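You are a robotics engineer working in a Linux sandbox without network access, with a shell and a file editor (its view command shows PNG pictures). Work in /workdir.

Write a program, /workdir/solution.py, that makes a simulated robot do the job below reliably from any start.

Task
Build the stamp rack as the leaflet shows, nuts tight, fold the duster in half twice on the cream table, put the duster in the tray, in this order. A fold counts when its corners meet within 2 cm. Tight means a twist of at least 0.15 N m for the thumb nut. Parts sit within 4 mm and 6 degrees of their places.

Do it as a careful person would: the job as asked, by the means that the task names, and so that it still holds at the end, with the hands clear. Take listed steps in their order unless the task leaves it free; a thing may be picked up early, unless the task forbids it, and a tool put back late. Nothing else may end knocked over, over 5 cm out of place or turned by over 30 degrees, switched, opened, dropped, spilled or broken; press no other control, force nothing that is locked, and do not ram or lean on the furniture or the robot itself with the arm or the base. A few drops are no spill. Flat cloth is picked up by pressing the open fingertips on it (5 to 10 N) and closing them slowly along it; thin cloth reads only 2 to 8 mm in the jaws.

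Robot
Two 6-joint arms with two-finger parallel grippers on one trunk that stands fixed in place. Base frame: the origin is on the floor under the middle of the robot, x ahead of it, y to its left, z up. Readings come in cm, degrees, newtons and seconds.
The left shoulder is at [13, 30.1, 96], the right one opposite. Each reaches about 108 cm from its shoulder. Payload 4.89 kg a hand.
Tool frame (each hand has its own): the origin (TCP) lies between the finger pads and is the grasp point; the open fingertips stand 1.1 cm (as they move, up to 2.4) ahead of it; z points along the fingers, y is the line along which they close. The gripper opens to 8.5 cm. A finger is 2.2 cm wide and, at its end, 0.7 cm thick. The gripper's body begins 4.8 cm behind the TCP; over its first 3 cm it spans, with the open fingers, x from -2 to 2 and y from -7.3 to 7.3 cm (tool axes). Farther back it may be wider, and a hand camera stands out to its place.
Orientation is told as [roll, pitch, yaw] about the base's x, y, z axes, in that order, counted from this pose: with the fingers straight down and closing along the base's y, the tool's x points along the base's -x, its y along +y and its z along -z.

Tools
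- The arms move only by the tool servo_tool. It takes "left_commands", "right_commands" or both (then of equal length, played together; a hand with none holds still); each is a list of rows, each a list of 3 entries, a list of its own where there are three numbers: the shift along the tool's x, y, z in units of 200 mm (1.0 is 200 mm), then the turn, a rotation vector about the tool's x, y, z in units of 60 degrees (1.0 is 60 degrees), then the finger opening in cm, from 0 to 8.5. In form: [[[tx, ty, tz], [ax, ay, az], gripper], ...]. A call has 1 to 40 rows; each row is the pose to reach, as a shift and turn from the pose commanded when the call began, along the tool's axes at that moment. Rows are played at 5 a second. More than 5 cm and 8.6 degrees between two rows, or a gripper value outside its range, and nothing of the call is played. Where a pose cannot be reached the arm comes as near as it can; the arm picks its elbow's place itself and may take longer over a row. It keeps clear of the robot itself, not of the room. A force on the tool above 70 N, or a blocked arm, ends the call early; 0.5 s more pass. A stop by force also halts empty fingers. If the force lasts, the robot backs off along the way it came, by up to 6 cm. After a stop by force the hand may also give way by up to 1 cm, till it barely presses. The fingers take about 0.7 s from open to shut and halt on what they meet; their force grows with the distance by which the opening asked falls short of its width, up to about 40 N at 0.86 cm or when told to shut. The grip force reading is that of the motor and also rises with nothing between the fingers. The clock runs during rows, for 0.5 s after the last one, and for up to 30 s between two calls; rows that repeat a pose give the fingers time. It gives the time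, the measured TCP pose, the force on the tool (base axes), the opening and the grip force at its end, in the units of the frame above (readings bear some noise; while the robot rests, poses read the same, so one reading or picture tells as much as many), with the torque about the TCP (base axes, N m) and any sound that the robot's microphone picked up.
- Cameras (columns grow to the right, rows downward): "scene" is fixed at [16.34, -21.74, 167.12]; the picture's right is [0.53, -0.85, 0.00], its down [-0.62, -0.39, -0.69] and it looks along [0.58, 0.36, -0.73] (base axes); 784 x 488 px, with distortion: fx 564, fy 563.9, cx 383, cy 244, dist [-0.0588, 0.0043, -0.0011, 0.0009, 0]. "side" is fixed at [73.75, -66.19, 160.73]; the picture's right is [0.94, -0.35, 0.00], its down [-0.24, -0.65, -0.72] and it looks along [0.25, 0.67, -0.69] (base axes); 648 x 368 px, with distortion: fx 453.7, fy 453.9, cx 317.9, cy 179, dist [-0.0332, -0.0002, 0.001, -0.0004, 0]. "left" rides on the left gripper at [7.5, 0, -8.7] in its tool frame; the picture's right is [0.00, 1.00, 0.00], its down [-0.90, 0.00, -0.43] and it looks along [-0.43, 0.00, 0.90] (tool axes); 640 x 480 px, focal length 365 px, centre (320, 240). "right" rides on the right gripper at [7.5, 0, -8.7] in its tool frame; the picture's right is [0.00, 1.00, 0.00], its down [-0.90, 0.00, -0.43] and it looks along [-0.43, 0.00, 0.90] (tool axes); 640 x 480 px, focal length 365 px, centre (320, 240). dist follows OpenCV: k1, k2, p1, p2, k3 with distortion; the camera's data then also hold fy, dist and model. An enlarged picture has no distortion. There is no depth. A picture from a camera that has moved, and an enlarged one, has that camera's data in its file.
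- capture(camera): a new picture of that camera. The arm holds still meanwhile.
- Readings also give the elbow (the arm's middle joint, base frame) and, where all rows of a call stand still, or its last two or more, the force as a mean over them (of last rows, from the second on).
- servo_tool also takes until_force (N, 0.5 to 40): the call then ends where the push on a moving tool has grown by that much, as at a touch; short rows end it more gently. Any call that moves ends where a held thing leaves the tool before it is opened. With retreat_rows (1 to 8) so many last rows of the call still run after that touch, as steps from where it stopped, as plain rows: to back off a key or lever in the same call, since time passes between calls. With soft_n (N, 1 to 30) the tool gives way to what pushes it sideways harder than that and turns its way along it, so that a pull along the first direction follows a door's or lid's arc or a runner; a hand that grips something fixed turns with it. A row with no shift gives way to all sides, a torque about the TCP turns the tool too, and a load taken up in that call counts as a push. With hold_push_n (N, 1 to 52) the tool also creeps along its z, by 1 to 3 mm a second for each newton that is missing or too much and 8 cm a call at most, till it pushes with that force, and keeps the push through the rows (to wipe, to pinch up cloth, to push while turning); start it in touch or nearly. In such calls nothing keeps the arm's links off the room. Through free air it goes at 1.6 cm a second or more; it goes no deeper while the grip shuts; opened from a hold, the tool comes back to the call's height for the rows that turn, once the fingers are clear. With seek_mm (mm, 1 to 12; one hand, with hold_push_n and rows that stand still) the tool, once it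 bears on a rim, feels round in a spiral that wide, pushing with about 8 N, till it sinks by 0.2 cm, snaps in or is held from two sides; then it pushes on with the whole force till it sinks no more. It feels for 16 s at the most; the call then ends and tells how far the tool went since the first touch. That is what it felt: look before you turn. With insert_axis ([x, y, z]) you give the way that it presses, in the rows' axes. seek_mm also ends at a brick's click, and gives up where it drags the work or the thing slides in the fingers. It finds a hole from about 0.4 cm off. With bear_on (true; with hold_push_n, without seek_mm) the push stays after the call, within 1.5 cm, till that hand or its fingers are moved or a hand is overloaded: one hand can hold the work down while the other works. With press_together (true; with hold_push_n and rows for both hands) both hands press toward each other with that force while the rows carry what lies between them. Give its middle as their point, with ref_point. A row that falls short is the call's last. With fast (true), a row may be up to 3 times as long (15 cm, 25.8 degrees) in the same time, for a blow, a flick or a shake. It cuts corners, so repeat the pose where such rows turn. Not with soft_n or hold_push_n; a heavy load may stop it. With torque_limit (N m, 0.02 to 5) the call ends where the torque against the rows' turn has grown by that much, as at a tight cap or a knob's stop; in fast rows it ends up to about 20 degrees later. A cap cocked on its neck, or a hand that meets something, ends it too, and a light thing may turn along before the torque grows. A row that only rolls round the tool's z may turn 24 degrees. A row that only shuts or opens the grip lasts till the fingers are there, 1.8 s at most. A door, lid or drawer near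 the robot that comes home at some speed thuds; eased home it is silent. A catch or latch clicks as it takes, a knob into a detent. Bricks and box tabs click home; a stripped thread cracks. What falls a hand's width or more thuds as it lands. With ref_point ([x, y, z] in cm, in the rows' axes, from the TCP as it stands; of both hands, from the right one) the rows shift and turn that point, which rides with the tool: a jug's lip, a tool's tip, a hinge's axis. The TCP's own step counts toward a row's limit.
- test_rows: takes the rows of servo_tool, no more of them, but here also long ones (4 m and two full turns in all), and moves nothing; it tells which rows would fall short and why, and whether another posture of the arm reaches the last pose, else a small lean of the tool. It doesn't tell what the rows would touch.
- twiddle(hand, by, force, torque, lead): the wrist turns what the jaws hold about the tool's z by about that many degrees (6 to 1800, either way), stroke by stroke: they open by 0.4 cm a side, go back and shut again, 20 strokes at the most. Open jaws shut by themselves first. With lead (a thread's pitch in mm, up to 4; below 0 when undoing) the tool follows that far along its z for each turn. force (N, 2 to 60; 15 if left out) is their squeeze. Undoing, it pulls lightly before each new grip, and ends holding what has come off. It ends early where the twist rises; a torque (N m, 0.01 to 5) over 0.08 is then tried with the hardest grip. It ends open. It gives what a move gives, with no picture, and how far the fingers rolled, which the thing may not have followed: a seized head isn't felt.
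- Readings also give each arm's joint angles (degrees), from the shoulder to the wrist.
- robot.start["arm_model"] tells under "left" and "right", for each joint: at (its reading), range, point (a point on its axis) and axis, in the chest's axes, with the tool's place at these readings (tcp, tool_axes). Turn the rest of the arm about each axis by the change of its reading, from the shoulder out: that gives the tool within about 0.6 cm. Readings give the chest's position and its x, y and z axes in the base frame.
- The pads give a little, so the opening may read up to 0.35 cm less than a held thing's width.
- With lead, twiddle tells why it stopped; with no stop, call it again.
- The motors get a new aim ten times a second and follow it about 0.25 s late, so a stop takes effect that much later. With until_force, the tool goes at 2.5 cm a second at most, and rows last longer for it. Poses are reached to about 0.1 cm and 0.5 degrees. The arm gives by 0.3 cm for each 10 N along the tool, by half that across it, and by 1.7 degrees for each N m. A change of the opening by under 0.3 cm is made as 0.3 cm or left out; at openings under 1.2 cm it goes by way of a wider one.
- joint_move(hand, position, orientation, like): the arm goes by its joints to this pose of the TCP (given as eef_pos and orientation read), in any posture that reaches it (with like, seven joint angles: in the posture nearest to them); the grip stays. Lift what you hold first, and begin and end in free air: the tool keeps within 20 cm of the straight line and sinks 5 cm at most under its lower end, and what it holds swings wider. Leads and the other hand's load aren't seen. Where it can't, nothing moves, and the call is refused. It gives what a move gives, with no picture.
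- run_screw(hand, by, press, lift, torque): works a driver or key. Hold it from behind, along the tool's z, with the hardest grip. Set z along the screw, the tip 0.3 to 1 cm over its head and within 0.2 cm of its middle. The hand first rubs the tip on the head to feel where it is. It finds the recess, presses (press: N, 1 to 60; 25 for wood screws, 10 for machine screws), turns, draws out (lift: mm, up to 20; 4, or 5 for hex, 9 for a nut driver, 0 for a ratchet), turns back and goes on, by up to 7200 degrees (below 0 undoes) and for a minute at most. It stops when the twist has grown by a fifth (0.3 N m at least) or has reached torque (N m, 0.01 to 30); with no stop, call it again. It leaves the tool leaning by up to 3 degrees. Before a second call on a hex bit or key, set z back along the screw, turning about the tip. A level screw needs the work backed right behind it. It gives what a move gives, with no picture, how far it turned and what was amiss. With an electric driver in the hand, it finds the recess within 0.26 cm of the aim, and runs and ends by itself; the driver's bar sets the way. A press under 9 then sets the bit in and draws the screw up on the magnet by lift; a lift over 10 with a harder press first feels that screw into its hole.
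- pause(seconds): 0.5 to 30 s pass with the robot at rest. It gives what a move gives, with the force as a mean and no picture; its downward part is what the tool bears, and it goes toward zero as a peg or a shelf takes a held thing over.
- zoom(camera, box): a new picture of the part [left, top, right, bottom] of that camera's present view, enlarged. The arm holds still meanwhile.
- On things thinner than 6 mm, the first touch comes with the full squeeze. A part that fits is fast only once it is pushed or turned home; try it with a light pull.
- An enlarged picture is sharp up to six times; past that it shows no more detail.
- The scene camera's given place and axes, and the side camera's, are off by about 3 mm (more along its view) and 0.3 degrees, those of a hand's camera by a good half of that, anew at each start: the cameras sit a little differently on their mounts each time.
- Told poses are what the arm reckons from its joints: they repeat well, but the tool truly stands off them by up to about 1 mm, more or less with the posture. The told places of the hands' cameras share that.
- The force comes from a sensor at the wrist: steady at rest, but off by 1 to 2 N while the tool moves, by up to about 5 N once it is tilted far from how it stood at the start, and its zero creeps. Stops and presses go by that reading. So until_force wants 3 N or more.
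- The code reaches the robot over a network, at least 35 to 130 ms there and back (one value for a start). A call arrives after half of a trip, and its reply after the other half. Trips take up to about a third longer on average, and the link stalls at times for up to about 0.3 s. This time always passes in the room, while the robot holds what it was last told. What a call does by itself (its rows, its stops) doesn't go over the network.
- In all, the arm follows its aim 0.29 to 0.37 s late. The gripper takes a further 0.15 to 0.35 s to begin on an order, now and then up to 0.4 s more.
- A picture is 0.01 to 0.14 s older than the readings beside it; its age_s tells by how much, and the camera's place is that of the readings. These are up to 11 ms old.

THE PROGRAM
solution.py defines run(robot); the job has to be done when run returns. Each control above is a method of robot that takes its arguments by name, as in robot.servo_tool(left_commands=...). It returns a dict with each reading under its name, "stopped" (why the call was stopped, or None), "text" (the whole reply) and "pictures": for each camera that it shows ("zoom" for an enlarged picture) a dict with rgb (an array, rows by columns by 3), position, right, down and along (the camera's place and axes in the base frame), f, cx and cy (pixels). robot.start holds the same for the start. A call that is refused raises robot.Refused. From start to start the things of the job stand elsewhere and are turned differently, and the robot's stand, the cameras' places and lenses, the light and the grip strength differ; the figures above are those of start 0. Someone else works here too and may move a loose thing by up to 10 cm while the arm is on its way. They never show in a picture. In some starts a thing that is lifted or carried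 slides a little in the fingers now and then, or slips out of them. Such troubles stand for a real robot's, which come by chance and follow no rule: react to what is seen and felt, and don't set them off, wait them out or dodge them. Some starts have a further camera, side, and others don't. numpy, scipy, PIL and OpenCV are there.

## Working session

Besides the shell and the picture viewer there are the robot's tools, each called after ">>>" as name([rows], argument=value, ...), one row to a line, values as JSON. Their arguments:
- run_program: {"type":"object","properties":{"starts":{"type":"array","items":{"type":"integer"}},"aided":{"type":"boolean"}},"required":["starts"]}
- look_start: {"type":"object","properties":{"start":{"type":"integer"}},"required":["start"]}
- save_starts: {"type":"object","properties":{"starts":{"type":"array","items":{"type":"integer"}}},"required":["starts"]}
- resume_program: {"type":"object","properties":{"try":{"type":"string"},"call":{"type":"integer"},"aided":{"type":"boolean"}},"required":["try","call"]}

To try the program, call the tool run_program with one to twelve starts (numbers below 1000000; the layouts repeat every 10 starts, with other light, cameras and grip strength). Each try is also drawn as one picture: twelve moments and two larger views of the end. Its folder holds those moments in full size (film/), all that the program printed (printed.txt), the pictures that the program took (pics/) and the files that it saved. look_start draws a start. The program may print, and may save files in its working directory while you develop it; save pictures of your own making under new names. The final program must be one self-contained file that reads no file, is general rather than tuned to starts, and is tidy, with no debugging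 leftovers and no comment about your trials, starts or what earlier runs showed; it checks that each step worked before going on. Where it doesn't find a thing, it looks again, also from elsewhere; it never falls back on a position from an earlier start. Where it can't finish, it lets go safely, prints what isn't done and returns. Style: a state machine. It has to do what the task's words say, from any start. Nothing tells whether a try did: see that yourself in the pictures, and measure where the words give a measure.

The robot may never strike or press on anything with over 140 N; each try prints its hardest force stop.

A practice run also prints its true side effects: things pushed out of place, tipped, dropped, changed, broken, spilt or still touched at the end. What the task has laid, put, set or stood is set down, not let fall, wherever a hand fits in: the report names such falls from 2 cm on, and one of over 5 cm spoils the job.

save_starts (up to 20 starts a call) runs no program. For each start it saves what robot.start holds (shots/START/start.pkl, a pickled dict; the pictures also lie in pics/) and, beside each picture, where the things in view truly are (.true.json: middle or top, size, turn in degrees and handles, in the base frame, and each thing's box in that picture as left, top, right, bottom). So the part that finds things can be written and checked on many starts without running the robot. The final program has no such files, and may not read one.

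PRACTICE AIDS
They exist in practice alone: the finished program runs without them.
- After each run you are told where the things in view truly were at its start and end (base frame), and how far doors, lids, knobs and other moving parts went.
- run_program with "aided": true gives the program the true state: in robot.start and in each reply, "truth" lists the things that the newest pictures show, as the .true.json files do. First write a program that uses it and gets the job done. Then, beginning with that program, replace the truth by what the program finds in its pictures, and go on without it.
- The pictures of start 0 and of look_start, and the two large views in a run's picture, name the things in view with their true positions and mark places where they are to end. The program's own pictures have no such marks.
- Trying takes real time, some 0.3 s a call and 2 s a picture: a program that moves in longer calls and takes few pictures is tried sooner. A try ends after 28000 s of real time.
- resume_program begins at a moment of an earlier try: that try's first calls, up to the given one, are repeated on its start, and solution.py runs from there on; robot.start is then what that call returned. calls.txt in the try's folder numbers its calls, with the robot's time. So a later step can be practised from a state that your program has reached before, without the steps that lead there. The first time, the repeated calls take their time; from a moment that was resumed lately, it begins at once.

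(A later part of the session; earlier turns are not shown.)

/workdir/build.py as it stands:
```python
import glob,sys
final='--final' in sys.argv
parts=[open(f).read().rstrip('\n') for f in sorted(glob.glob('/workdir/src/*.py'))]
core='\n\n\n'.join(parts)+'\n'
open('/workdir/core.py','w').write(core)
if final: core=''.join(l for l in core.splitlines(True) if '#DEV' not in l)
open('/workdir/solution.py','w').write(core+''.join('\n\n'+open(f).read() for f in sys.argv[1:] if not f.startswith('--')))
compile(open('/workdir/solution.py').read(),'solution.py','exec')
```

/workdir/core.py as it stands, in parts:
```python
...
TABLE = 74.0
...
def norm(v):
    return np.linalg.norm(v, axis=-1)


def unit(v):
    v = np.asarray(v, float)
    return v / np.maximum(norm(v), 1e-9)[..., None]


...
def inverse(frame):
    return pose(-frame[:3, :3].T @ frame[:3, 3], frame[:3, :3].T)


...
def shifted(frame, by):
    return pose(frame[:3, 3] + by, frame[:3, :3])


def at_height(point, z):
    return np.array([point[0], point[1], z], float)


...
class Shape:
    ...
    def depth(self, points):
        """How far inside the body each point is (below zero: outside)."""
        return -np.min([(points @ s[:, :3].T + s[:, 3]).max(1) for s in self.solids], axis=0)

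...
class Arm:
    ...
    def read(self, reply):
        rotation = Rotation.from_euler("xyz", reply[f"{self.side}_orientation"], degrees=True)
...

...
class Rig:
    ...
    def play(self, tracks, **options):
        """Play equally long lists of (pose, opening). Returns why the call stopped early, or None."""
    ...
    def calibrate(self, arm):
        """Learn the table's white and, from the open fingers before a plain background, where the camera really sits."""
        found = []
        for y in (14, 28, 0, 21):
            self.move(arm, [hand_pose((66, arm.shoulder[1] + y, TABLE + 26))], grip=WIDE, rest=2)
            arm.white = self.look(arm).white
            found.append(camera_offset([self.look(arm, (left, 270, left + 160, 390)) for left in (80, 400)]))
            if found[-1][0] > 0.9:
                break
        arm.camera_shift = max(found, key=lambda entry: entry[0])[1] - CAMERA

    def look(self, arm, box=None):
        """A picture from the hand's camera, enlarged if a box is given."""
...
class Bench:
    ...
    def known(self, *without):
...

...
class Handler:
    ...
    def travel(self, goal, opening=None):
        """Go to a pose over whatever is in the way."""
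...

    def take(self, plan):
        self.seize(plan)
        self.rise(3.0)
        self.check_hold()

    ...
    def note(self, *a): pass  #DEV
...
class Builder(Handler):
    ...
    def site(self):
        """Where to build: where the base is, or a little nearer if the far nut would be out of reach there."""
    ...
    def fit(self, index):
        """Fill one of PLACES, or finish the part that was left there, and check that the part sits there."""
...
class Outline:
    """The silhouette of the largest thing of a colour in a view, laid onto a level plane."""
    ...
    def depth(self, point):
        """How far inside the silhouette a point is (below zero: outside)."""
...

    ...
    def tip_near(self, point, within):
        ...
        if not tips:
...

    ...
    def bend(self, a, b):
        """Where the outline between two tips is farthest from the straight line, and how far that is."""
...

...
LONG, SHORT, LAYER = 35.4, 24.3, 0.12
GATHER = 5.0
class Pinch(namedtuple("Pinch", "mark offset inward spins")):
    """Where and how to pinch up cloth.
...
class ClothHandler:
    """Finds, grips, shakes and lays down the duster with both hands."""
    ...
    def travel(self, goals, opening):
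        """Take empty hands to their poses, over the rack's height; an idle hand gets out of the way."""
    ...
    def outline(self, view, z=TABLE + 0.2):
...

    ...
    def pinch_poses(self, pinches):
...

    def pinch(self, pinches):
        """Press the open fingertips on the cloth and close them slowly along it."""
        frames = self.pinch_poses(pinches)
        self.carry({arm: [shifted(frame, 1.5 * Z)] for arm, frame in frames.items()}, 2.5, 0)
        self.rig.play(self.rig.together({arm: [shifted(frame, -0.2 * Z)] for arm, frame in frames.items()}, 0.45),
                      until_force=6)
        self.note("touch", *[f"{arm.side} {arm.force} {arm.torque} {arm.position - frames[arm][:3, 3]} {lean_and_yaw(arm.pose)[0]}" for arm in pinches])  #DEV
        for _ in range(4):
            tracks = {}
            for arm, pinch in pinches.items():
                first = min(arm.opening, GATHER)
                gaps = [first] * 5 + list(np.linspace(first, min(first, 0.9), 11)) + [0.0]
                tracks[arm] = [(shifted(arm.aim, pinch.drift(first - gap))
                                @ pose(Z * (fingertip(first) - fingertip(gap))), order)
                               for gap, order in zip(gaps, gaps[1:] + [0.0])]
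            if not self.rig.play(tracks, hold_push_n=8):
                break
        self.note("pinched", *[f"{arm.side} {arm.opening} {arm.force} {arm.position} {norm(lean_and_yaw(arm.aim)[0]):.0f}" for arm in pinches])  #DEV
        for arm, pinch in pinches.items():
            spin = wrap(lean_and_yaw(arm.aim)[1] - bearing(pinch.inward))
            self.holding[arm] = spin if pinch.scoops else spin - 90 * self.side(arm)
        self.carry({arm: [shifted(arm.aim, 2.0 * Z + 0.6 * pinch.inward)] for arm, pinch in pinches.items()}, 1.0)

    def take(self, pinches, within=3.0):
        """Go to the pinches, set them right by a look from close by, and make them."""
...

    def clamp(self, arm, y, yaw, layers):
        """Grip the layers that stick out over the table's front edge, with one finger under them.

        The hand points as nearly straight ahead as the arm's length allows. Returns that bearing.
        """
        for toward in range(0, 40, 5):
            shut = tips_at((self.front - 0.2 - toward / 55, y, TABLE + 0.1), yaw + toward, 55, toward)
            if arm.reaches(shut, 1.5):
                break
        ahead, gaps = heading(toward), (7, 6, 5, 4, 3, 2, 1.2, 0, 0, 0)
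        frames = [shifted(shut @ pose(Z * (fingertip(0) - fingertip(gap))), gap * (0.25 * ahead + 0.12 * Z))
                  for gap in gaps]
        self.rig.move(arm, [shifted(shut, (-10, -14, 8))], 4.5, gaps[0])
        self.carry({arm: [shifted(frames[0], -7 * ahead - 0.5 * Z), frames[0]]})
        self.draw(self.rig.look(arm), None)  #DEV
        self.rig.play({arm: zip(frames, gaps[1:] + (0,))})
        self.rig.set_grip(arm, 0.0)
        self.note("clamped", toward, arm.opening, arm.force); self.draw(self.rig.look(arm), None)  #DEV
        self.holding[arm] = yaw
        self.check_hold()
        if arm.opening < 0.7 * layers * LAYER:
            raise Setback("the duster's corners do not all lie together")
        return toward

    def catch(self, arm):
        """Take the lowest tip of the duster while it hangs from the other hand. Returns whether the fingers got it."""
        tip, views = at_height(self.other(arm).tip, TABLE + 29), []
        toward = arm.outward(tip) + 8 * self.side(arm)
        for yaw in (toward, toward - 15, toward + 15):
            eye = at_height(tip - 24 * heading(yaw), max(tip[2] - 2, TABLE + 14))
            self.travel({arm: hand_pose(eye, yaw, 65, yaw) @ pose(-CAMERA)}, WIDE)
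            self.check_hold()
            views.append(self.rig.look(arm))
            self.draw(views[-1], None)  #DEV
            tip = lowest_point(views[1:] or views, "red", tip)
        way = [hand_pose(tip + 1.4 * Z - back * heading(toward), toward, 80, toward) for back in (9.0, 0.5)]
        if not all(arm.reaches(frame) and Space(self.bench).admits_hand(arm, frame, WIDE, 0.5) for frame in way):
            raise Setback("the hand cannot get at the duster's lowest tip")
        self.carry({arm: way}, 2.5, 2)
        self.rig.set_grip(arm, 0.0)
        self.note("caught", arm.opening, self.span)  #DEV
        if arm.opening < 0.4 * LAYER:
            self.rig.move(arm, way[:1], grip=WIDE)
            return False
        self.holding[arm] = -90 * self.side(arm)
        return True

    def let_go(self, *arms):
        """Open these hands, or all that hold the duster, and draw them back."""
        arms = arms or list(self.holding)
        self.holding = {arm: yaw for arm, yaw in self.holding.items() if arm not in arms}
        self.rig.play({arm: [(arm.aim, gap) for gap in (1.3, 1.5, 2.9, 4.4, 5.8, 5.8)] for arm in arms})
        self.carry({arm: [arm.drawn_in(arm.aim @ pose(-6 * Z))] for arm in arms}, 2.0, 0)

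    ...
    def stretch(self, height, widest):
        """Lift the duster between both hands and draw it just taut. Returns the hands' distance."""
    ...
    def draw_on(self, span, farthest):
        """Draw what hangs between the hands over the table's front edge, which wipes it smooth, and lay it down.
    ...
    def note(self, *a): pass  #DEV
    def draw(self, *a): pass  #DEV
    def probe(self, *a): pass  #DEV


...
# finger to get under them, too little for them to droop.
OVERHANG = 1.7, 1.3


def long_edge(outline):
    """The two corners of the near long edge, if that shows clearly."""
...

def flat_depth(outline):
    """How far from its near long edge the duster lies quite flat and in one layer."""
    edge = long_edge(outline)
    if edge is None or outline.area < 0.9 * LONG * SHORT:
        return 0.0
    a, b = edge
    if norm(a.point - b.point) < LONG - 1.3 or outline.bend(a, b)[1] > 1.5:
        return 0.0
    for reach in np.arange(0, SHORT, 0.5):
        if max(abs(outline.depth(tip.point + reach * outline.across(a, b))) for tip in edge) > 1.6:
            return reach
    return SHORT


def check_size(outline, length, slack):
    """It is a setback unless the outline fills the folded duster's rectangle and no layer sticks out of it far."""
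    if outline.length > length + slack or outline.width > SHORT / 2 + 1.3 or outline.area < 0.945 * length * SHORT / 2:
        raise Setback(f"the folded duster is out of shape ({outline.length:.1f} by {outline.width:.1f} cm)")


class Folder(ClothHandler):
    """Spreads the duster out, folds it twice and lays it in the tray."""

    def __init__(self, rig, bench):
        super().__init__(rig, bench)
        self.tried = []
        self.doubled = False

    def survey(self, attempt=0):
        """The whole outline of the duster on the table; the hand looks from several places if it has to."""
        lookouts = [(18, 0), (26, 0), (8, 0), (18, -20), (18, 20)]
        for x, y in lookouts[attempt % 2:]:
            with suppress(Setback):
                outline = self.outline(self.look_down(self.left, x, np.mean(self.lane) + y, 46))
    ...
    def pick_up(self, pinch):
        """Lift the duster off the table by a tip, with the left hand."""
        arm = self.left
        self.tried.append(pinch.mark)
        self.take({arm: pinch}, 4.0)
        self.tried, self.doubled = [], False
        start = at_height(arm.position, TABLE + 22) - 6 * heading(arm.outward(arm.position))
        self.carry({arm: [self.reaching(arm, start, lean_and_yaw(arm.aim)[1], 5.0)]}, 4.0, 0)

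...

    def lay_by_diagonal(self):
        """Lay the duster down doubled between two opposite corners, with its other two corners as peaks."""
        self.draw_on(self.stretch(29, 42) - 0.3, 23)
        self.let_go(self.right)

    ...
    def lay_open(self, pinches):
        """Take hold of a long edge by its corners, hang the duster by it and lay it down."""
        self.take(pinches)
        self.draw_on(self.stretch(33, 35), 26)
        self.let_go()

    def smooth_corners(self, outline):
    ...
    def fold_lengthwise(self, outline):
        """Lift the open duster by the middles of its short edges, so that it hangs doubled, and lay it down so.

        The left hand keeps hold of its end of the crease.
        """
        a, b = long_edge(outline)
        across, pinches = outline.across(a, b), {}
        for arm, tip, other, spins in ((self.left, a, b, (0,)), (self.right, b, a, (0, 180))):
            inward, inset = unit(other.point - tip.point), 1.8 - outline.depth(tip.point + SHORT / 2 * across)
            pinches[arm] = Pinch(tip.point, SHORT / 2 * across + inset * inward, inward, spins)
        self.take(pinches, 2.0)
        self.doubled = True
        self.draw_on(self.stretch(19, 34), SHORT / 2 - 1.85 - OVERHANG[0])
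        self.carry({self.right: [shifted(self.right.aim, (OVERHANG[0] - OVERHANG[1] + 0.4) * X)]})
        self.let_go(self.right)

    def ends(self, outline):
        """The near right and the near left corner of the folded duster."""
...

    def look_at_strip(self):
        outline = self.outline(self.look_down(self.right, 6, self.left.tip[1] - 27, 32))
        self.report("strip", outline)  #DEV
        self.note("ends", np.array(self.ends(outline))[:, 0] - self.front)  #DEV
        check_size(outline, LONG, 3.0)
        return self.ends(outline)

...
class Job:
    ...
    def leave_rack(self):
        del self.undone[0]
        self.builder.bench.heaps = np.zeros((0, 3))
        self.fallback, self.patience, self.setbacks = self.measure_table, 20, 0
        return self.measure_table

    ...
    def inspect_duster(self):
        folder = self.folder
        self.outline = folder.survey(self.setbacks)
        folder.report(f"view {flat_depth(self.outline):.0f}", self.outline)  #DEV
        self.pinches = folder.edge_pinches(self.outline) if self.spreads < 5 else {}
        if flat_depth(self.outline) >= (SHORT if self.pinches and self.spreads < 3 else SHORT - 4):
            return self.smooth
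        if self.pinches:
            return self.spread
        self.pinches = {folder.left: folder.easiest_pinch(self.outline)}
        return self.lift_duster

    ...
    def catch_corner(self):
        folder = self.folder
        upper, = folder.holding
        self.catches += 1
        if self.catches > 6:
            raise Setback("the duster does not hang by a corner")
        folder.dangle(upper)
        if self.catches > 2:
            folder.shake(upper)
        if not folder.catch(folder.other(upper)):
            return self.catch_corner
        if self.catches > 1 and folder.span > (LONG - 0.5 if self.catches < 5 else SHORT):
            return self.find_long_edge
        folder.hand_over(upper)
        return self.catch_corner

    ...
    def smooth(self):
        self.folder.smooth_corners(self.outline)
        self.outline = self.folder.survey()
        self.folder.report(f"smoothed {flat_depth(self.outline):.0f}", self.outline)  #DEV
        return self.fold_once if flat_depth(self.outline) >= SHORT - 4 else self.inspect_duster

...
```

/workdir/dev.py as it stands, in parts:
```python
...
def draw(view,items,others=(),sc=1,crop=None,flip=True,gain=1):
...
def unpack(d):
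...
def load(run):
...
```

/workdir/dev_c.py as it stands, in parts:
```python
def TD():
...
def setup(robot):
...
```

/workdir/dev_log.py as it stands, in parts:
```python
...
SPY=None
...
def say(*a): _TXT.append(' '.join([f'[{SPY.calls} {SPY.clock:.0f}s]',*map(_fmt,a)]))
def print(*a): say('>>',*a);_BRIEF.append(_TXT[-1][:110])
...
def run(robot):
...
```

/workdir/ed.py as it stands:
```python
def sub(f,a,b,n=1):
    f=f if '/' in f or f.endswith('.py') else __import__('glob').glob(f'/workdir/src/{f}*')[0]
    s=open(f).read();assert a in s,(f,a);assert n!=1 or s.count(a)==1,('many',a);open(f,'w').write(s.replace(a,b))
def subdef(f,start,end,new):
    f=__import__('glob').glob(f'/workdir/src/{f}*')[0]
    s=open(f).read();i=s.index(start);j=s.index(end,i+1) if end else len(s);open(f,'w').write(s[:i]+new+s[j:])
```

```bash
cd /workdir; export PYTHONPATH=$PYTHONPATH:/workdir; cat > tmp/e44.py <<'EOF'
from ed import *
sub('20','found[-1][0] > 0.9:','found[-1][0] > 0.87:')
sub('80','at_height(self.other(arm).tip, TABLE + 29)','at_height(self.other(arm).tip, TABLE + 37)')
sub('80','[first] * 5 + list(np.linspace(first, min(first, 0.9), 11)) + [0.0]','[first] * 5 + list(np.linspace(first, 1.3 * (first > 1.3), 10)) + [0.0] * 6')
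subdef('80','    def take(','    def clamp','''    def hover(self, pinches, within):
        """Go over the pinches. Returns them as set right by a look from close by."""
        height = max(7.0, *(norm(pinch.offset) - 3 for pinch in pinches.values()))
        self.travel({arm: shifted(frame, height * Z) for arm, frame in self.pinch_poses(pinches).items()}, GATHER)
        return {arm: pinch._replace(mark=self.outline(self.rig.look(arm)).tip_near(pinch.mark, within).point)
                for arm, pinch in pinches.items()}

''')
sub('85','self.take({arm: pinch}, 4.0)','self.pinch(self.hover({arm: pinch}, 4.0))')
sub('85','''        self.take(pinches)
        self.draw_on(self.stretch(33, 35), 26)
        self.let_go()
''','''        self.pinch(self.hover(pinches, 3.0))
        self.draw_on(self.stretch(33, 35), 26)
        self.let_go()
''')
subdef('85','def flat_depth','def check_size','''def flat_depth(outline):
    """How far from its near long edge the duster lies quite flat and in one layer."""
    edge = long_edge(outline)
    if edge is None or outline.area < 0.74 * LONG * SHORT:
        return 0.0
    a, b = edge
    if norm(a.point - b.point) < LONG - 2.0 or outline.bend(a, b)[1] > 2.0:
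        return 0.0
    for reach in np.arange(0, SHORT, 0.5):
        if max(abs(outline.depth(tip.point + reach * outline.across(a, b))) for tip in edge) > 1.5 + reach / 25:
            return reach
    return SHORT


def crease_ends(outline, front):
    """The middles of the open duster's left and right edge.

    They are measured from both long edges, or from the one that neither is turned over nor hangs off the table.
    """
    a, b = long_edge(outline)
    along, across, length = unit(b.point - a.point), outline.across(a, b), norm(b.point - a.point)
    runs, depths = ((outline.points - a.point) @ np.c_[along, across]).T
    columns, middles = np.arange(4, length - 3.9), []
    for column in columns:
        near, *_, far = sorted(depths[np.abs(runs - column) < 0.15])
        hangs = far - near > SHORT - 2.4 and (a.point + column * along + near * across)[0] < front - 0.5
        share = 0.5 if far - near > SHORT - 0.5 else float(hangs)
        middles.append(near + SHORT / 2 + share * (far - near - SHORT))
    crease = np.polynomial.Polynomial.fit(columns, middles, 2)
    return [a.point + run * along + crease(np.clip(run, 2, length - 2)) * across for run in (0, length)]


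''')
sub('85','''        across, pinches = outline.across(a, b), {}
        for arm, tip, other, spins in ((self.left, a, b, (0,)), (self.right, b, a, (0, 180))):
            inward, inset = unit(other.point - tip.point), 1.8 - outline.depth(tip.point + SHORT / 2 * across)
            pinches[arm] = Pinch(tip.point, SHORT / 2 * across + inset * inward, inward, spins)
        self.take(pinches, 2.0)
''','''        ends, pinches = crease_ends(outline, self.front), {}
        for arm, tip, end, spins in zip(self.arms, (a, b), ends, ((0,), (0, 180))):
            inward = unit(np.mean(ends, 0) - end)
            pinches[arm] = Pinch(tip.point, end - tip.point + (1.8 - outline.depth(end)) * inward, inward, spins)
        self.hover(pinches, 2.5)
        self.pinch(pinches)
''')
sub('85','''    def lay_by_diagonal(self):
        """Lay the duster down doubled between two opposite corners, with its other two corners as peaks."""
        self.draw_on(self.stretch(29, 42) - 0.3, 23)
''','''    def holds_diagonal(self):
        """Draw the duster taut if the hands may be holding opposite corners. Returns whether they are."""
        return self.span > LONG - 4 and self.stretch(29, 42) > LONG + 4

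    def lay_by_diagonal(self):
        """Lay the duster down doubled between two opposite corners, with its other two corners as peaks."""
        self.draw_on(self.span + 0.3, 23)
''')
sub('90','''        if self.catches > 1 and folder.span > (LONG - 0.5 if self.catches < 5 else SHORT):''','''        if self.catches > 1 and folder.holds_diagonal():''')
sub('90','if self.catches > 6:','if self.catches > 5:')
sub('90','''        if flat_depth(self.outline) >= (SHORT if self.pinches and self.spreads < 3 else SHORT - 4):
            return self.smooth
''','''        if flat_depth(self.outline) > FLAT_ENOUGH:
            return self.smooth if self.outline.area > 0.92 * LONG * SHORT else self.fold_once
''')
sub('90','flat_depth(self.outline) >= SHORT - 4 else','flat_depth(self.outline) > FLAT_ENOUGH else')
sub('85','OVERHANG = 1.7, 1.3\n','OVERHANG = 1.7, 1.3\n# Beyond this depth the open duster may be turned over: that falls out when it hangs.\nFLAT_ENOUGH = 17.0\n')
sub('90','self.measure_table, 20, 0','self.measure_table, 30, 0')
sub('80','''        self.rig.play({arm: [(arm.aim, gap) for gap in (1.3, 1.5, 2.9, 4.4, 5.8, 5.8)] for arm in arms})
''','''        self.watch(arms)  #DEV
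        self.rig.play({arm: [(arm.aim, gap) for gap in (1.3, 1.5, 2.9, 4.4, 5.8, 5.8)] for arm in arms})
        self.watch(arms)  #DEV
''')
sub('80','    def probe(self, *a): pass  #DEV','    def probe(self, *a): pass  #DEV\n    def watch(self, *a): pass  #DEV')
sub('85','''        self.note("ends", np.array(self.ends(outline))[:, 0] - self.front)  #DEV''','''        self.note("ends", np.array(self.ends(outline))[:, 0] - self.front, np.diff(np.array(self.ends(outline))[:, 1]))  #DEV''')
EOF
python3 tmp/e44.py; cat > dev_g.py <<'EOF'
def _watch(F,arms):
    if len(arms)<2: return
    for a in arms:
        F.draw(F.rig.look(a),None)
    t=TD()
    if t: c=np.array(t['own_corners']);say('rel',*[(c[norm(c-a.tip).argmin()]-at_height(a.tip,74)).round(1) for a in F.arms])
ClothHandler.watch=_watch
def main(robot):
    SPY.wall=1400
    J=setup(robot);b=J.builder;B=b.bench;ch=b.site()@inverse(B.base.pose)
    for p in B.known():
        if p is not B.board: p.pose=ch@p.pose
    J.leave_rack();J.run(J.measure_table)
EOF
python3 build.py dev_log.py dev_c.py dev_g.py; python3 tmp/fake.py 2>&1 | grep -v -E "^ |layout" | wc -l
cat > tmp/mid3.py <<'EOF'
from dev import *
for r in sorted(glob.glob('runs/03[89]_*')+glob.glob('runs/040_*')):
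    txt=open(r+'/log.txt').read().splitlines();L=None;out=[]
    for k,l in enumerate(txt):
        if '] front ' in l: front=float(l.split()[-1])
        if '] #' in l: n=int(l.split('#')[1].split()[0])
        if '>> view' in l and int(l.split()[5])>500:
            L=L or load(r[5:]);e=L[n];o=Outline(unpack(e['views'][0]),'red',TABLE+.2);d=flat_depth(o);out.append(f'#{n} {o.area:.0f}:{d:.0f}')
            if d>17:
                c=np.array(e['truth']['own_corners']);out[-1]+=str([round(float(norm(min(c[np.argsort(norm(c-p))[:2]],key=lambda q:q[0])-p)),1) for p in crease_ends(o,front)])
    print(r[5:],*out)
EOF
python3 tmp/mid3.py
```

```text
9
038_start100 #17 836:24[12.5, 12.2]
038_start101 #31 848:24[12.3, 12.2]
038_start102 #14 845:24[11.9, 12.4]
038_start103 #14 835:24[12.3, 12.4]
038_start104 #22 765:23[12.0, 11.6]
038_start105 #14 745:24[12.4, 12.1] #19 847:24[11.9, 12.1]
038_start106 #14 834:24[12.2, 12.3] #54 727:22[12.2, 12.0] #59 741:24[11.9, 12.2]
038_start107 #14 834:24[11.8, 12.1]
038_start108 #14 829:24[12.3, 12.3]
038_start109 #44 838:24[11.4, 11.8]
039_start110 #36 671:22[12.0, 12.1] #40 836:24[11.9, 11.9]
039_start111
039_start112 #14 837:24[12.1, 12.1]
039_start113 #14 855:24[12.1, 12.2]
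039_start114 #17 842:24[12.0, 12.2]
039_start115 #17 852:24[12.2, 12.0]
039_start116 #22 836:24[11.8, 11.9]
039_start117 #14 838:24[11.7, 12.0]
039_start118 #22 814:24[12.2, 12.3]
039_start119 #14 848:24[12.3, 12.4]
040_start120 #108 676:21[12.0, 12.2] #112 835:24[11.8, 11.8] #116 738:24[12.1, 11.9] #120 842:24[11.8, 11.5] #157 831:24[12.0, 12.3] #161 837:24[11.8, 11.3] #165 847:24[12.0, 11.8]
040_start121 #123 830:0 #145 653:20[12.0, 12.1] #150 845:24[12.0, 11.7]
040_start122 #102 736:24[12.6, 12.2] #106 840:24[12.1, 12.4]
040_start123
040_start124 #108 807:24[12.4, 11.3] #134 782:22[12.5, 12.0] #140 783:22[12.5, 12.0] #162 818:24[12.7, 12.2]
040_start125 #108 749:24[12.5, 12.5] #113 747:24[12.3, 12.3] #118 848:24[12.3, 12.1] #169 688:22[11.9, 12.3] #173 737:0
040_start126 #109 746:24[12.2, 12.3] #113 847:24[11.9, 11.9] #163 828:24[11.7, 12.3] #168 840:0
040_start127 #102 800:24[12.1, 11.8] #131 657:8 #135 836:24[12.4, 11.9] #139 736:0 #173 811:24[12.1, 12.4]
040_start128 #103 846:24[12.4, 12.0]
040_start129 #128 816:18[12.3, 12.3] #156 839:24[12.3, 12.0] #161 842:24[11.9, 12.1] #167 843:24[12.0, 12.2]
```

```bash
cd /workdir && export PYTHONPATH=$PYTHONPATH:/workdir && python3 build.py dev_log.py dev_c.py dev_g.py && wc -l solution.py src/*
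```

```text
  2994 solution.py
    29 src/00_head.py
   109 src/10_geom.py
   196 src/15_shapes.py
   278 src/20_arm.py
   259 src/30_vision.py
   202 src/40_bench.py
   296 src/50_plan.py
   266 src/60_handling.py
   330 src/70_rack.py
   121 src/75_outline.py
   312 src/80_cloth.py
   266 src/85_fold.py
   181 src/90_job.py
  5839 total
```

```bash
cd /workdir && cat src/85_fold.py src/90_job.py
```

```text
# ---------------------------------------------------------------- the duster

# How far the folded duster's corners stick out over the table's edge, at its left and at its right end: enough for a
# finger to get under them, too little for them to droop.
OVERHANG = 1.7, 1.3
# Beyond this depth the open duster may be turned over: that falls out when it hangs.
FLAT_ENOUGH = 17.0


def long_edge(outline):
    """The two corners of the near long edge, if that shows clearly."""
    def flaws(pair):
        a, b = pair
        return (outline.bend(a, b)[1] + abs(norm(a.point - b.point) - LONG)
                + sum(abs(tip.angle - 90) + abs(tip.sharpness - 80) for tip in pair) / 30)

    pairs = [(a, b) for a, b in outline.corner_pairs(31, LONG + 1.5)
             if outline.bend(a, b)[1] < 4.5 and outline.across(a, b)[0] > 0.6 and outline.area > 0.58 * LONG * SHORT]
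    return min(pairs, key=flaws, default=None)


def flat_depth(outline):
    """How far from its near long edge the duster lies quite flat and in one layer."""
    edge = long_edge(outline)
    if edge is None or outline.area < 0.74 * LONG * SHORT:
        return 0.0
    a, b = edge
    if norm(a.point - b.point) < LONG - 2.0 or outline.bend(a, b)[1] > 2.0:
        return 0.0
    for reach in np.arange(0, SHORT, 0.5):
        if max(abs(outline.depth(tip.point + reach * outline.across(a, b))) for tip in edge) > 1.5 + reach / 25:
            return reach
    return SHORT


def crease_ends(outline, front):
    """The middles of the open duster's left and right edge.

    They are measured from both long edges, or from the one that neither is turned over nor hangs off the table.
    """
    a, b = long_edge(outline)
    along, across, length = unit(b.point - a.point), outline.across(a, b), norm(b.point - a.point)
    runs, depths = ((outline.points - a.point) @ np.c_[along, across]).T
    columns, middles = np.arange(4, length - 3.9), []
    for column in columns:
        near, *_, far = sorted(depths[np.abs(runs - column) < 0.15])
        hangs = far - near > SHORT - 2.4 and (a.point + column * along + near * across)[0] < front - 0.5
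        share = 0.5 if far - near > SHORT - 0.5 else float(hangs)
        middles.append(near + SHORT / 2 + share * (far - near - SHORT))
    crease = np.polynomial.Polynomial.fit(columns, middles, 2)
    return [a.point + run * along + crease(np.clip(run, 2, length - 2)) * across for run in (0, length)]


def check_size(outline, length, slack):
    """It is a setback unless the outline fills the folded duster's rectangle and no layer sticks out of it far."""
    if outline.length > length + slack or outline.width > SHORT / 2 + 1.3 or outline.area < 0.945 * length * SHORT / 2:
        raise Setback(f"the folded duster is out of shape ({outline.length:.1f} by {outline.width:.1f} cm)")


class Folder(ClothHandler):
    """Spreads the duster out, folds it twice and lays it in the tray."""

    def __init__(self, rig, bench):
        super().__init__(rig, bench)
        self.tried = []
        self.doubled = False

    def survey(self, attempt=0):
        """The whole outline of the duster on the table; the hand looks from several places if it has to."""
        lookouts = [(18, 0), (26, 0), (8, 0), (18, -20), (18, 20)]
        for x, y in lookouts[attempt % 2:]:
            with suppress(Setback):
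                outline = self.outline(self.look_down(self.left, x, np.mean(self.lane) + y, 46))
                if outline.free.mean() > 0.98:
                    return outline
        raise Setback("the duster is not in sight")

    def easiest_pinch(self, outline):
        """The pinch at the tip that is most like a corner and handy for the left hand.

        Tips that failed before come last. A duster that is still folded is scooped up by its top layer.
        """
        options = []
        for tip in outline.tips:
            pinch = corner_pinch(tip) if self.doubled else tip_pinch(tip)
            option = self.pinch_pose(self.left, pinch)
            if option:
                cost = 5 * tip.point[0] * self.doubled + 100 * sum(norm(tip.point - point) < 3 for point in self.tried)
                options.append((cost + option[0] / 5 + abs(tip.angle - 100) + abs(tip.sharpness - 73), pinch))
        if not options:
            self.doubled = False
            raise Setback("the hand cannot get at any tip of the duster")
        return min(options, key=lambda option: option[0])[1]

    def pick_up(self, pinch):
        """Lift the duster off the table by a tip, with the left hand."""
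        arm = self.left
        self.tried.append(pinch.mark)
        self.pinch(self.hover({arm: pinch}, 4.0))
        self.tried, self.doubled = [], False
        start = at_height(arm.position, TABLE + 22) - 6 * heading(arm.outward(arm.position))
        self.carry({arm: [self.reaching(arm, start, lean_and_yaw(arm.aim)[1], 5.0)]}, 4.0, 0)

    def aloft(self, height):
        """A point over the lane that both hands can get at from the side."""
        return np.array([max(self.front + 14, 77), self.lane[1] - 30, TABLE + height])

    def dangle(self, arm):
        """Let the duster hang clear of the table from one hand."""
        self.carry({arm: [self.reaching(arm, self.aloft(57), spare=5.0)]}, 4.0)
        self.probe()  #DEV

    def hand_over(self, giver):
        """Bring the lower hand up beside the upper one and let the duster swing over to it."""
        taker, point = self.other(giver), self.aloft(48)
        beside = point + max(self.span, 20) * (0.78 * self.side(giver) * Y + 0.35 * Z)
        self.carry({giver: [self.reaching(giver, beside)], taker: [shifted(taker.aim, point - taker.tip)]}, 4.0, 0)
        self.let_go(giver)

    def holds_diagonal(self):
        """Draw the duster taut if the hands may be holding opposite corners. Returns whether they are."""
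        return self.span > LONG - 4 and self.stretch(29, 42) > LONG + 4

    def lay_by_diagonal(self):
        """Lay the duster down doubled between two opposite corners, with its other two corners as peaks."""
        self.draw_on(self.span + 0.3, 23)
        self.let_go(self.right)

    def upper_peak(self):
        """The free corner of the doubled duster's upper layer, and whether a long edge joins it to the left hand."""
        outline = self.outline(self.look_down(self.right, 12, np.mean(self.lane) - 14, 46))
        pairs = [(a, b) for a, b in outline.corner_pairs(7, 25, 145) if max(a.point[0], b.point[0]) < self.front + 14]
        if not pairs:
            peak = min(outline.tips, key=lambda tip: tip.point[0], default=None)
            if peak is None or not self.front < peak.point[0] < outline.points[:, 0].min() + 1 or peak.angle > 122:
                raise Setback("the doubled duster shows no free corner")
            return peak, abs(norm(peak.point - self.left.tip) - LONG) < 6
        peaks = min(pairs, key=lambda pair: sum(tip.point[0] for tip in pair))
        notch = outline.bend(*peaks)[0]
        view = self.rig.look_at(self.right, [notch + 3 * X], 8.0)
        left, right = (hem_strength(view, notch, notch - tip.point) for tip in peaks)
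        self.note("hems", 1000 * left, 1000 * right); self.draw(view, None)  #DEV
        return peaks[int(right > left)], right > left

    def edge_pinches(self, outline):
        """Pinches at both corners of the near long edge, if that shows and the hands can get at it."""
        pinches = dict(zip(self.arms, map(corner_pinch, long_edge(outline) or ())))
        return pinches if all(self.pinch_pose(*entry) for entry in pinches.items()) else {}

    def lay_open(self, pinches):
        """Take hold of a long edge by its corners, hang the duster by it and lay it down."""
        self.pinch(self.hover(pinches, 3.0))
        self.draw_on(self.stretch(33, 35), 26)
        self.let_go()

    def smooth_corners(self, outline):
        """Wipe the two corners that were pinched from within outward, and press them flat."""
        a, b = long_edge(outline)
        across, presses = outline.across(a, b), {}
        for arm, tip, other in ((self.left, a, b), (self.right, b, a)):
            inward = unit(unit(other.point - tip.point) - across)
            option = self.pinch_pose(arm, Pinch(tip.point + SHORT * across, 3.7 * inward, inward, ACROSS))
            if option:
                presses[arm] = option[1], inward
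        if not presses:
            return

        def way(*stages):
            return {arm: [shifted(frame, back * inward + height * Z) for back, height in stages]
                    for arm, (frame, inward) in presses.items()}

        self.travel({arm: frames[0] for arm, frames in way((4, 5)).items()}, GATHER)
        self.carry(way((4, 0.5), (0, 0.35)), 1.0)
        self.rig.play({arm: [(arm.aim, GATHER)] * 12 for arm in presses}, hold_push_n=8)
        self.note("pressed", *[f"{arm.side} {arm.force} {arm.position}" for arm in presses])  #DEV
        self.carry(way((0, 5)))

    def fold_lengthwise(self, outline):
        """Lift the open duster by the middles of its short edges, so that it hangs doubled, and lay it down so.

        The left hand keeps hold of its end of the crease.
        """
        a, b = long_edge(outline)
        ends, pinches = crease_ends(outline, self.front), {}
        for arm, tip, end, spins in zip(self.arms, (a, b), ends, ((0,), (0, 180))):
            inward = unit(np.mean(ends, 0) - end)
            pinches[arm] = Pinch(tip.point, end - tip.point + (1.8 - outline.depth(end)) * inward, inward, spins)
        self.hover(pinches, 2.5)
        self.pinch(pinches)
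        self.doubled = True
        self.draw_on(self.stretch(19, 34), SHORT / 2 - 1.85 - OVERHANG[0])
        self.carry({self.right: [shifted(self.right.aim, (OVERHANG[0] - OVERHANG[1] + 0.4) * X)]})
        self.let_go(self.right)

    def ends(self, outline):
        """The near right and the near left corner of the folded duster."""
        near = outline.points[outline.points[:, 0] < outline.points[:, 0].min() + 3.5]
        ends = [near[np.abs(near[:, 1] - y) < 3] for y in (near[:, 1].min(), near[:, 1].max())]
        return ends[0].min(0), np.where(Y, ends[1].max(0), ends[1].min(0))

    def look_at_strip(self):
        outline = self.outline(self.look_down(self.right, 6, self.left.tip[1] - 27, 32))
        self.report("strip", outline)  #DEV
        self.note("ends", np.array(self.ends(outline))[:, 0] - self.front, np.diff(np.array(self.ends(outline))[:, 1]))  #DEV
        check_size(outline, LONG, 3.0)
        return self.ends(outline)

    def fold_across(self, right_end, left_end):
        """Turn the strip's left end over onto its right end, by the crease and by the two corners."""
        left, right = self.arms
        toward = self.clamp(right, left_end[1] - 1.6, 90, 2)
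        starts = {arm: at_height(arm.tip, TABLE + 1.5) for arm in self.arms}
        shifts = {arm: right_end - left_end + (0.5 * (arm is right), 2 * (left_end[1] - arm.tip[1]) + 0.4, 0.3)
                  for arm in self.arms}
        yaw, stages = lean_and_yaw(left.aim)[1], []
        for share, height, lean, angle in ((0.03, 3, 0, 15), (0.15, 6, 10, 55), (0.37, 8, 20, 110),
                                           (0.6, 7, 20, 150), (0.85, 3, 20, 175), (1, 0, 20, 180)):
            points = {arm: starts[arm] + share * shifts[arm] + height * Z for arm in self.arms}
            ahead = toward * (1 - angle / 90)
            stages.append({left: tips_at(points[left], yaw + angle, -lean),
                           right: tips_at(points[right], ahead + 90 - angle, 55, ahead)})
        self.carry_both(stages[:-1], 1.5, 1)
        self.draw(self.rig.look(left), None)  #DEV
        self.carry_both(stages[-1:], 1.5, 2)
        self.draw(self.rig.look(left), None)  #DEV
        self.slip_off(right, 1.7, (-4, 0, 0), (-8, 0, 4))
        self.slip_off(left, 2.0, (3, 0, 0.3), (4, 0, 6))

    def look_at_packet(self):
        outline = self.outline(self.look_down(self.left, 8, self.left.tip[1] + 7, 18), TABLE + 0.5)
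        self.report("packet", outline)  #DEV
        check_size(outline, LONG / 2, 0.8)
        return self.ends(outline)

    def over_tray(self, back, height, lean):
        """The right hand's pose on the line along which it lays the folded duster in the tray."""
        toward = wrap(self.tray.yaw - 15, 90) + 15
        point = apply(level(self.tray.pose[:3, 3], toward), (0.0, -6.4, height) + back * heading(55))
        return self.right.drawn_in(tips_at(point, toward - 90, lean, toward))

    def put_in_tray(self, right_end):
        """Take the folded duster by its four corners, so that they stay together, and lay it in the tray."""
        arm = self.right
        self.find_tray()
        self.clamp(arm, right_end[1] + 1.8, -90, 4)
        self.carry({arm: [tips_at(arm.tip + (4, 5, 10), -90, 40), tips_at(arm.tip + (8, 5, 24), -90, 25)]}, 2.0, 0)
        for _ in range(4):
            self.carry({arm: [self.over_tray(19, 25, 25)]}, 2.5, 2)
            if self.update_tray(self.rig.look(arm), self.tray.pose, 0.02) < 2.5:
                break
        self.carry({arm: [self.over_tray(*stage) for stage in ((19, 20, 25), (13.5, 14, 30), (6, 8, 38), (0, 2.7, 42))]},
                   1.5)
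        self.draw(self.rig.look(arm), None)  #DEV
        self.slip_off(arm, 3.0, -8 * arm.aim[:3, 2])

    def look_in_tray(self):
        x, y = self.tray.middle[:2]
        view = self.look_down(self.right, x - self.front, y, 32)
        self.update_tray(view, self.tray.pose, 0.1)
        outline = self.outline(view, TABLE + 0.9)
        self.report("tray", outline)  #DEV
        if np.abs(apply(inverse(self.tray.pose), outline.points)[:, :2]).max() > TRAY_SIDE / 2 + 1.5:
            raise Setback("the duster hangs over the tray's rim")
        check_size(outline, LONG / 2, 0.55)

    def report(self, *a): pass  #DEV
# ---------------------------------------------------------------- the job

class Job:
    """The state machine. Each state is a method that returns the next state, or None at the end.

    A state that raises a Setback leads to the fallback state, until the setbacks outnumber the patience.
    """

    def __init__(self, robot):
        self.rig = Rig(robot)
        self.builder = Builder(self.rig, self.rig.left)
        self.folder = Folder(self.rig, self.builder.bench)
        self.undone = ["build the stamp rack", "fold the duster twice", "put the duster in the tray"]
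        self.fallback, self.patience, self.setbacks = self.prepare, 8, 0
        self.outline = self.pinches = self.ends = None
        self.catches = self.spreads = 0

    def run(self, state):
        while state:
            self.trace(state.__name__)  #DEV
            try:
                state = state()
            except Setback as setback:
                print(f"{state.__name__}: {setback}")
                self.setbacks += 1
                if self.setbacks <= self.patience:
                    state = self.fallback
                else:
                    state = self.give_up if self.setbacks <= self.patience + 3 else None
        print(f"Not done: {', '.join(self.undone)}." if self.undone else "The job is done.")

    def prepare(self):
        rig = self.rig
        rig.calibrate(rig.right)
        rig.move(rig.right, [hand_pose((52, -25, TABLE + 28))])
        rig.calibrate(rig.left)
        self.fallback = self.regroup
        return self.survey

    # The rack

    def regroup(self):
        self.builder.rise(4.0)
        self.builder.check_hold()
        if self.builder.load:
            self.builder.put_aside()
        return self.survey

    def survey(self):
        self.builder.survey(max(self.setbacks - 1, 0))
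        return self.check_rack if self.builder.filled or self.setbacks else self.place_base

    def place_base(self):
        self.builder.prepare_site()
        return self.assemble

    def assemble(self):
        index = self.builder.open_places[0]
        self.builder.fit(index)
        self.setbacks = 0
        return self.check_rack if PLACES[index].kind == "nut" or not self.builder.open_places else self.assemble

    def check_rack(self):
        self.builder.review(max(self.setbacks - 1, 0))
        if not self.builder.open_places:
            return self.leave_rack
        return self.assemble if self.builder.filled or self.builder.unfinished else self.place_base

    def leave_rack(self):
        del self.undone[0]
        self.builder.bench.heaps = np.zeros((0, 3))
        self.fallback, self.patience, self.setbacks = self.measure_table, 30, 0
        return self.measure_table

    # Spreading the duster: hung by any point, its lowest tip is a corner; hung by a corner, it is the opposite one.

    def measure_table(self):
        self.folder.find_front()
        self.fallback = self.set_duster_down
        return self.find_tray

    def set_duster_down(self):
        self.folder.set_down()
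        return self.find_tray

    def find_tray(self):
        self.folder.find_tray()
        return self.inspect_duster

    def inspect_duster(self):
        folder = self.folder
        self.outline = folder.survey(self.setbacks)
        folder.report(f"view {flat_depth(self.outline):.0f}", self.outline)  #DEV
        self.pinches = folder.edge_pinches(self.outline) if self.spreads < 5 else {}
        if flat_depth(self.outline) > FLAT_ENOUGH:
            return self.smooth if self.outline.area > 0.92 * LONG * SHORT else self.fold_once
        if self.pinches:
            return self.spread
        self.pinches = {folder.left: folder.easiest_pinch(self.outline)}
        return self.lift_duster

    def lift_duster(self):
        self.folder.pick_up(self.pinches[self.folder.left])
        self.catches = self.spreads = 0
        return self.catch_corner

    def catch_corner(self):
        folder = self.folder
        upper, = folder.holding
        self.catches += 1
        if self.catches > 5:
            raise Setback("the duster does not hang by a corner")
        folder.dangle(upper)
        if self.catches > 2:
            folder.shake(upper)
        if not folder.catch(folder.other(upper)):
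            return self.catch_corner
        if self.catches > 1 and folder.holds_diagonal():
            return self.find_long_edge
        folder.hand_over(upper)
        return self.catch_corner

    def find_long_edge(self):
        folder = self.folder
        folder.doubled = max(arm.opening for arm in folder.arms) > 2.5 * LAYER
        folder.lay_by_diagonal()
        peak, joined = folder.upper_peak()
        if joined:
            self.pinches = {folder.right: corner_pinch(peak)}
            return self.spread
        folder.let_go()
        self.setbacks += 1
        self.pinches = {folder.left: tip_pinch(peak)}
        return self.lift_duster if self.setbacks <= self.patience else self.give_up

    def spread(self):
        self.spreads += 1
        self.folder.lay_open(self.pinches)
        return self.inspect_duster

    def smooth(self):
        self.folder.smooth_corners(self.outline)
        self.outline = self.folder.survey()
        self.folder.report(f"smoothed {flat_depth(self.outline):.0f}", self.outline)  #DEV
        return self.fold_once if flat_depth(self.outline) > FLAT_ENOUGH else self.inspect_duster

    # Folding the duster and putting it away

    def fold_once(self):
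        self.folder.fold_lengthwise(self.outline)
        self.ends = self.folder.look_at_strip()
        return self.fold_twice

    def fold_twice(self):
        self.folder.fold_across(*self.ends)
        self.ends = self.folder.look_at_packet()
        return self.stow

    def stow(self):
        self.folder.put_in_tray(self.ends[0])
        self.folder.look_in_tray()
        self.undone = []
        self.fallback = self.stand_clear
        return self.stand_clear

    def stand_clear(self):
        self.folder.travel({}, WIDE)

    def give_up(self):
        """Set down whatever is in the hands."""
        if self.folder.front is None:
            self.regroup()
        else:
            self.folder.set_down()

    def trace(self, *a): pass  #DEV


def run(robot):
    job = Job(robot)
    job.run(job.prepare)
```

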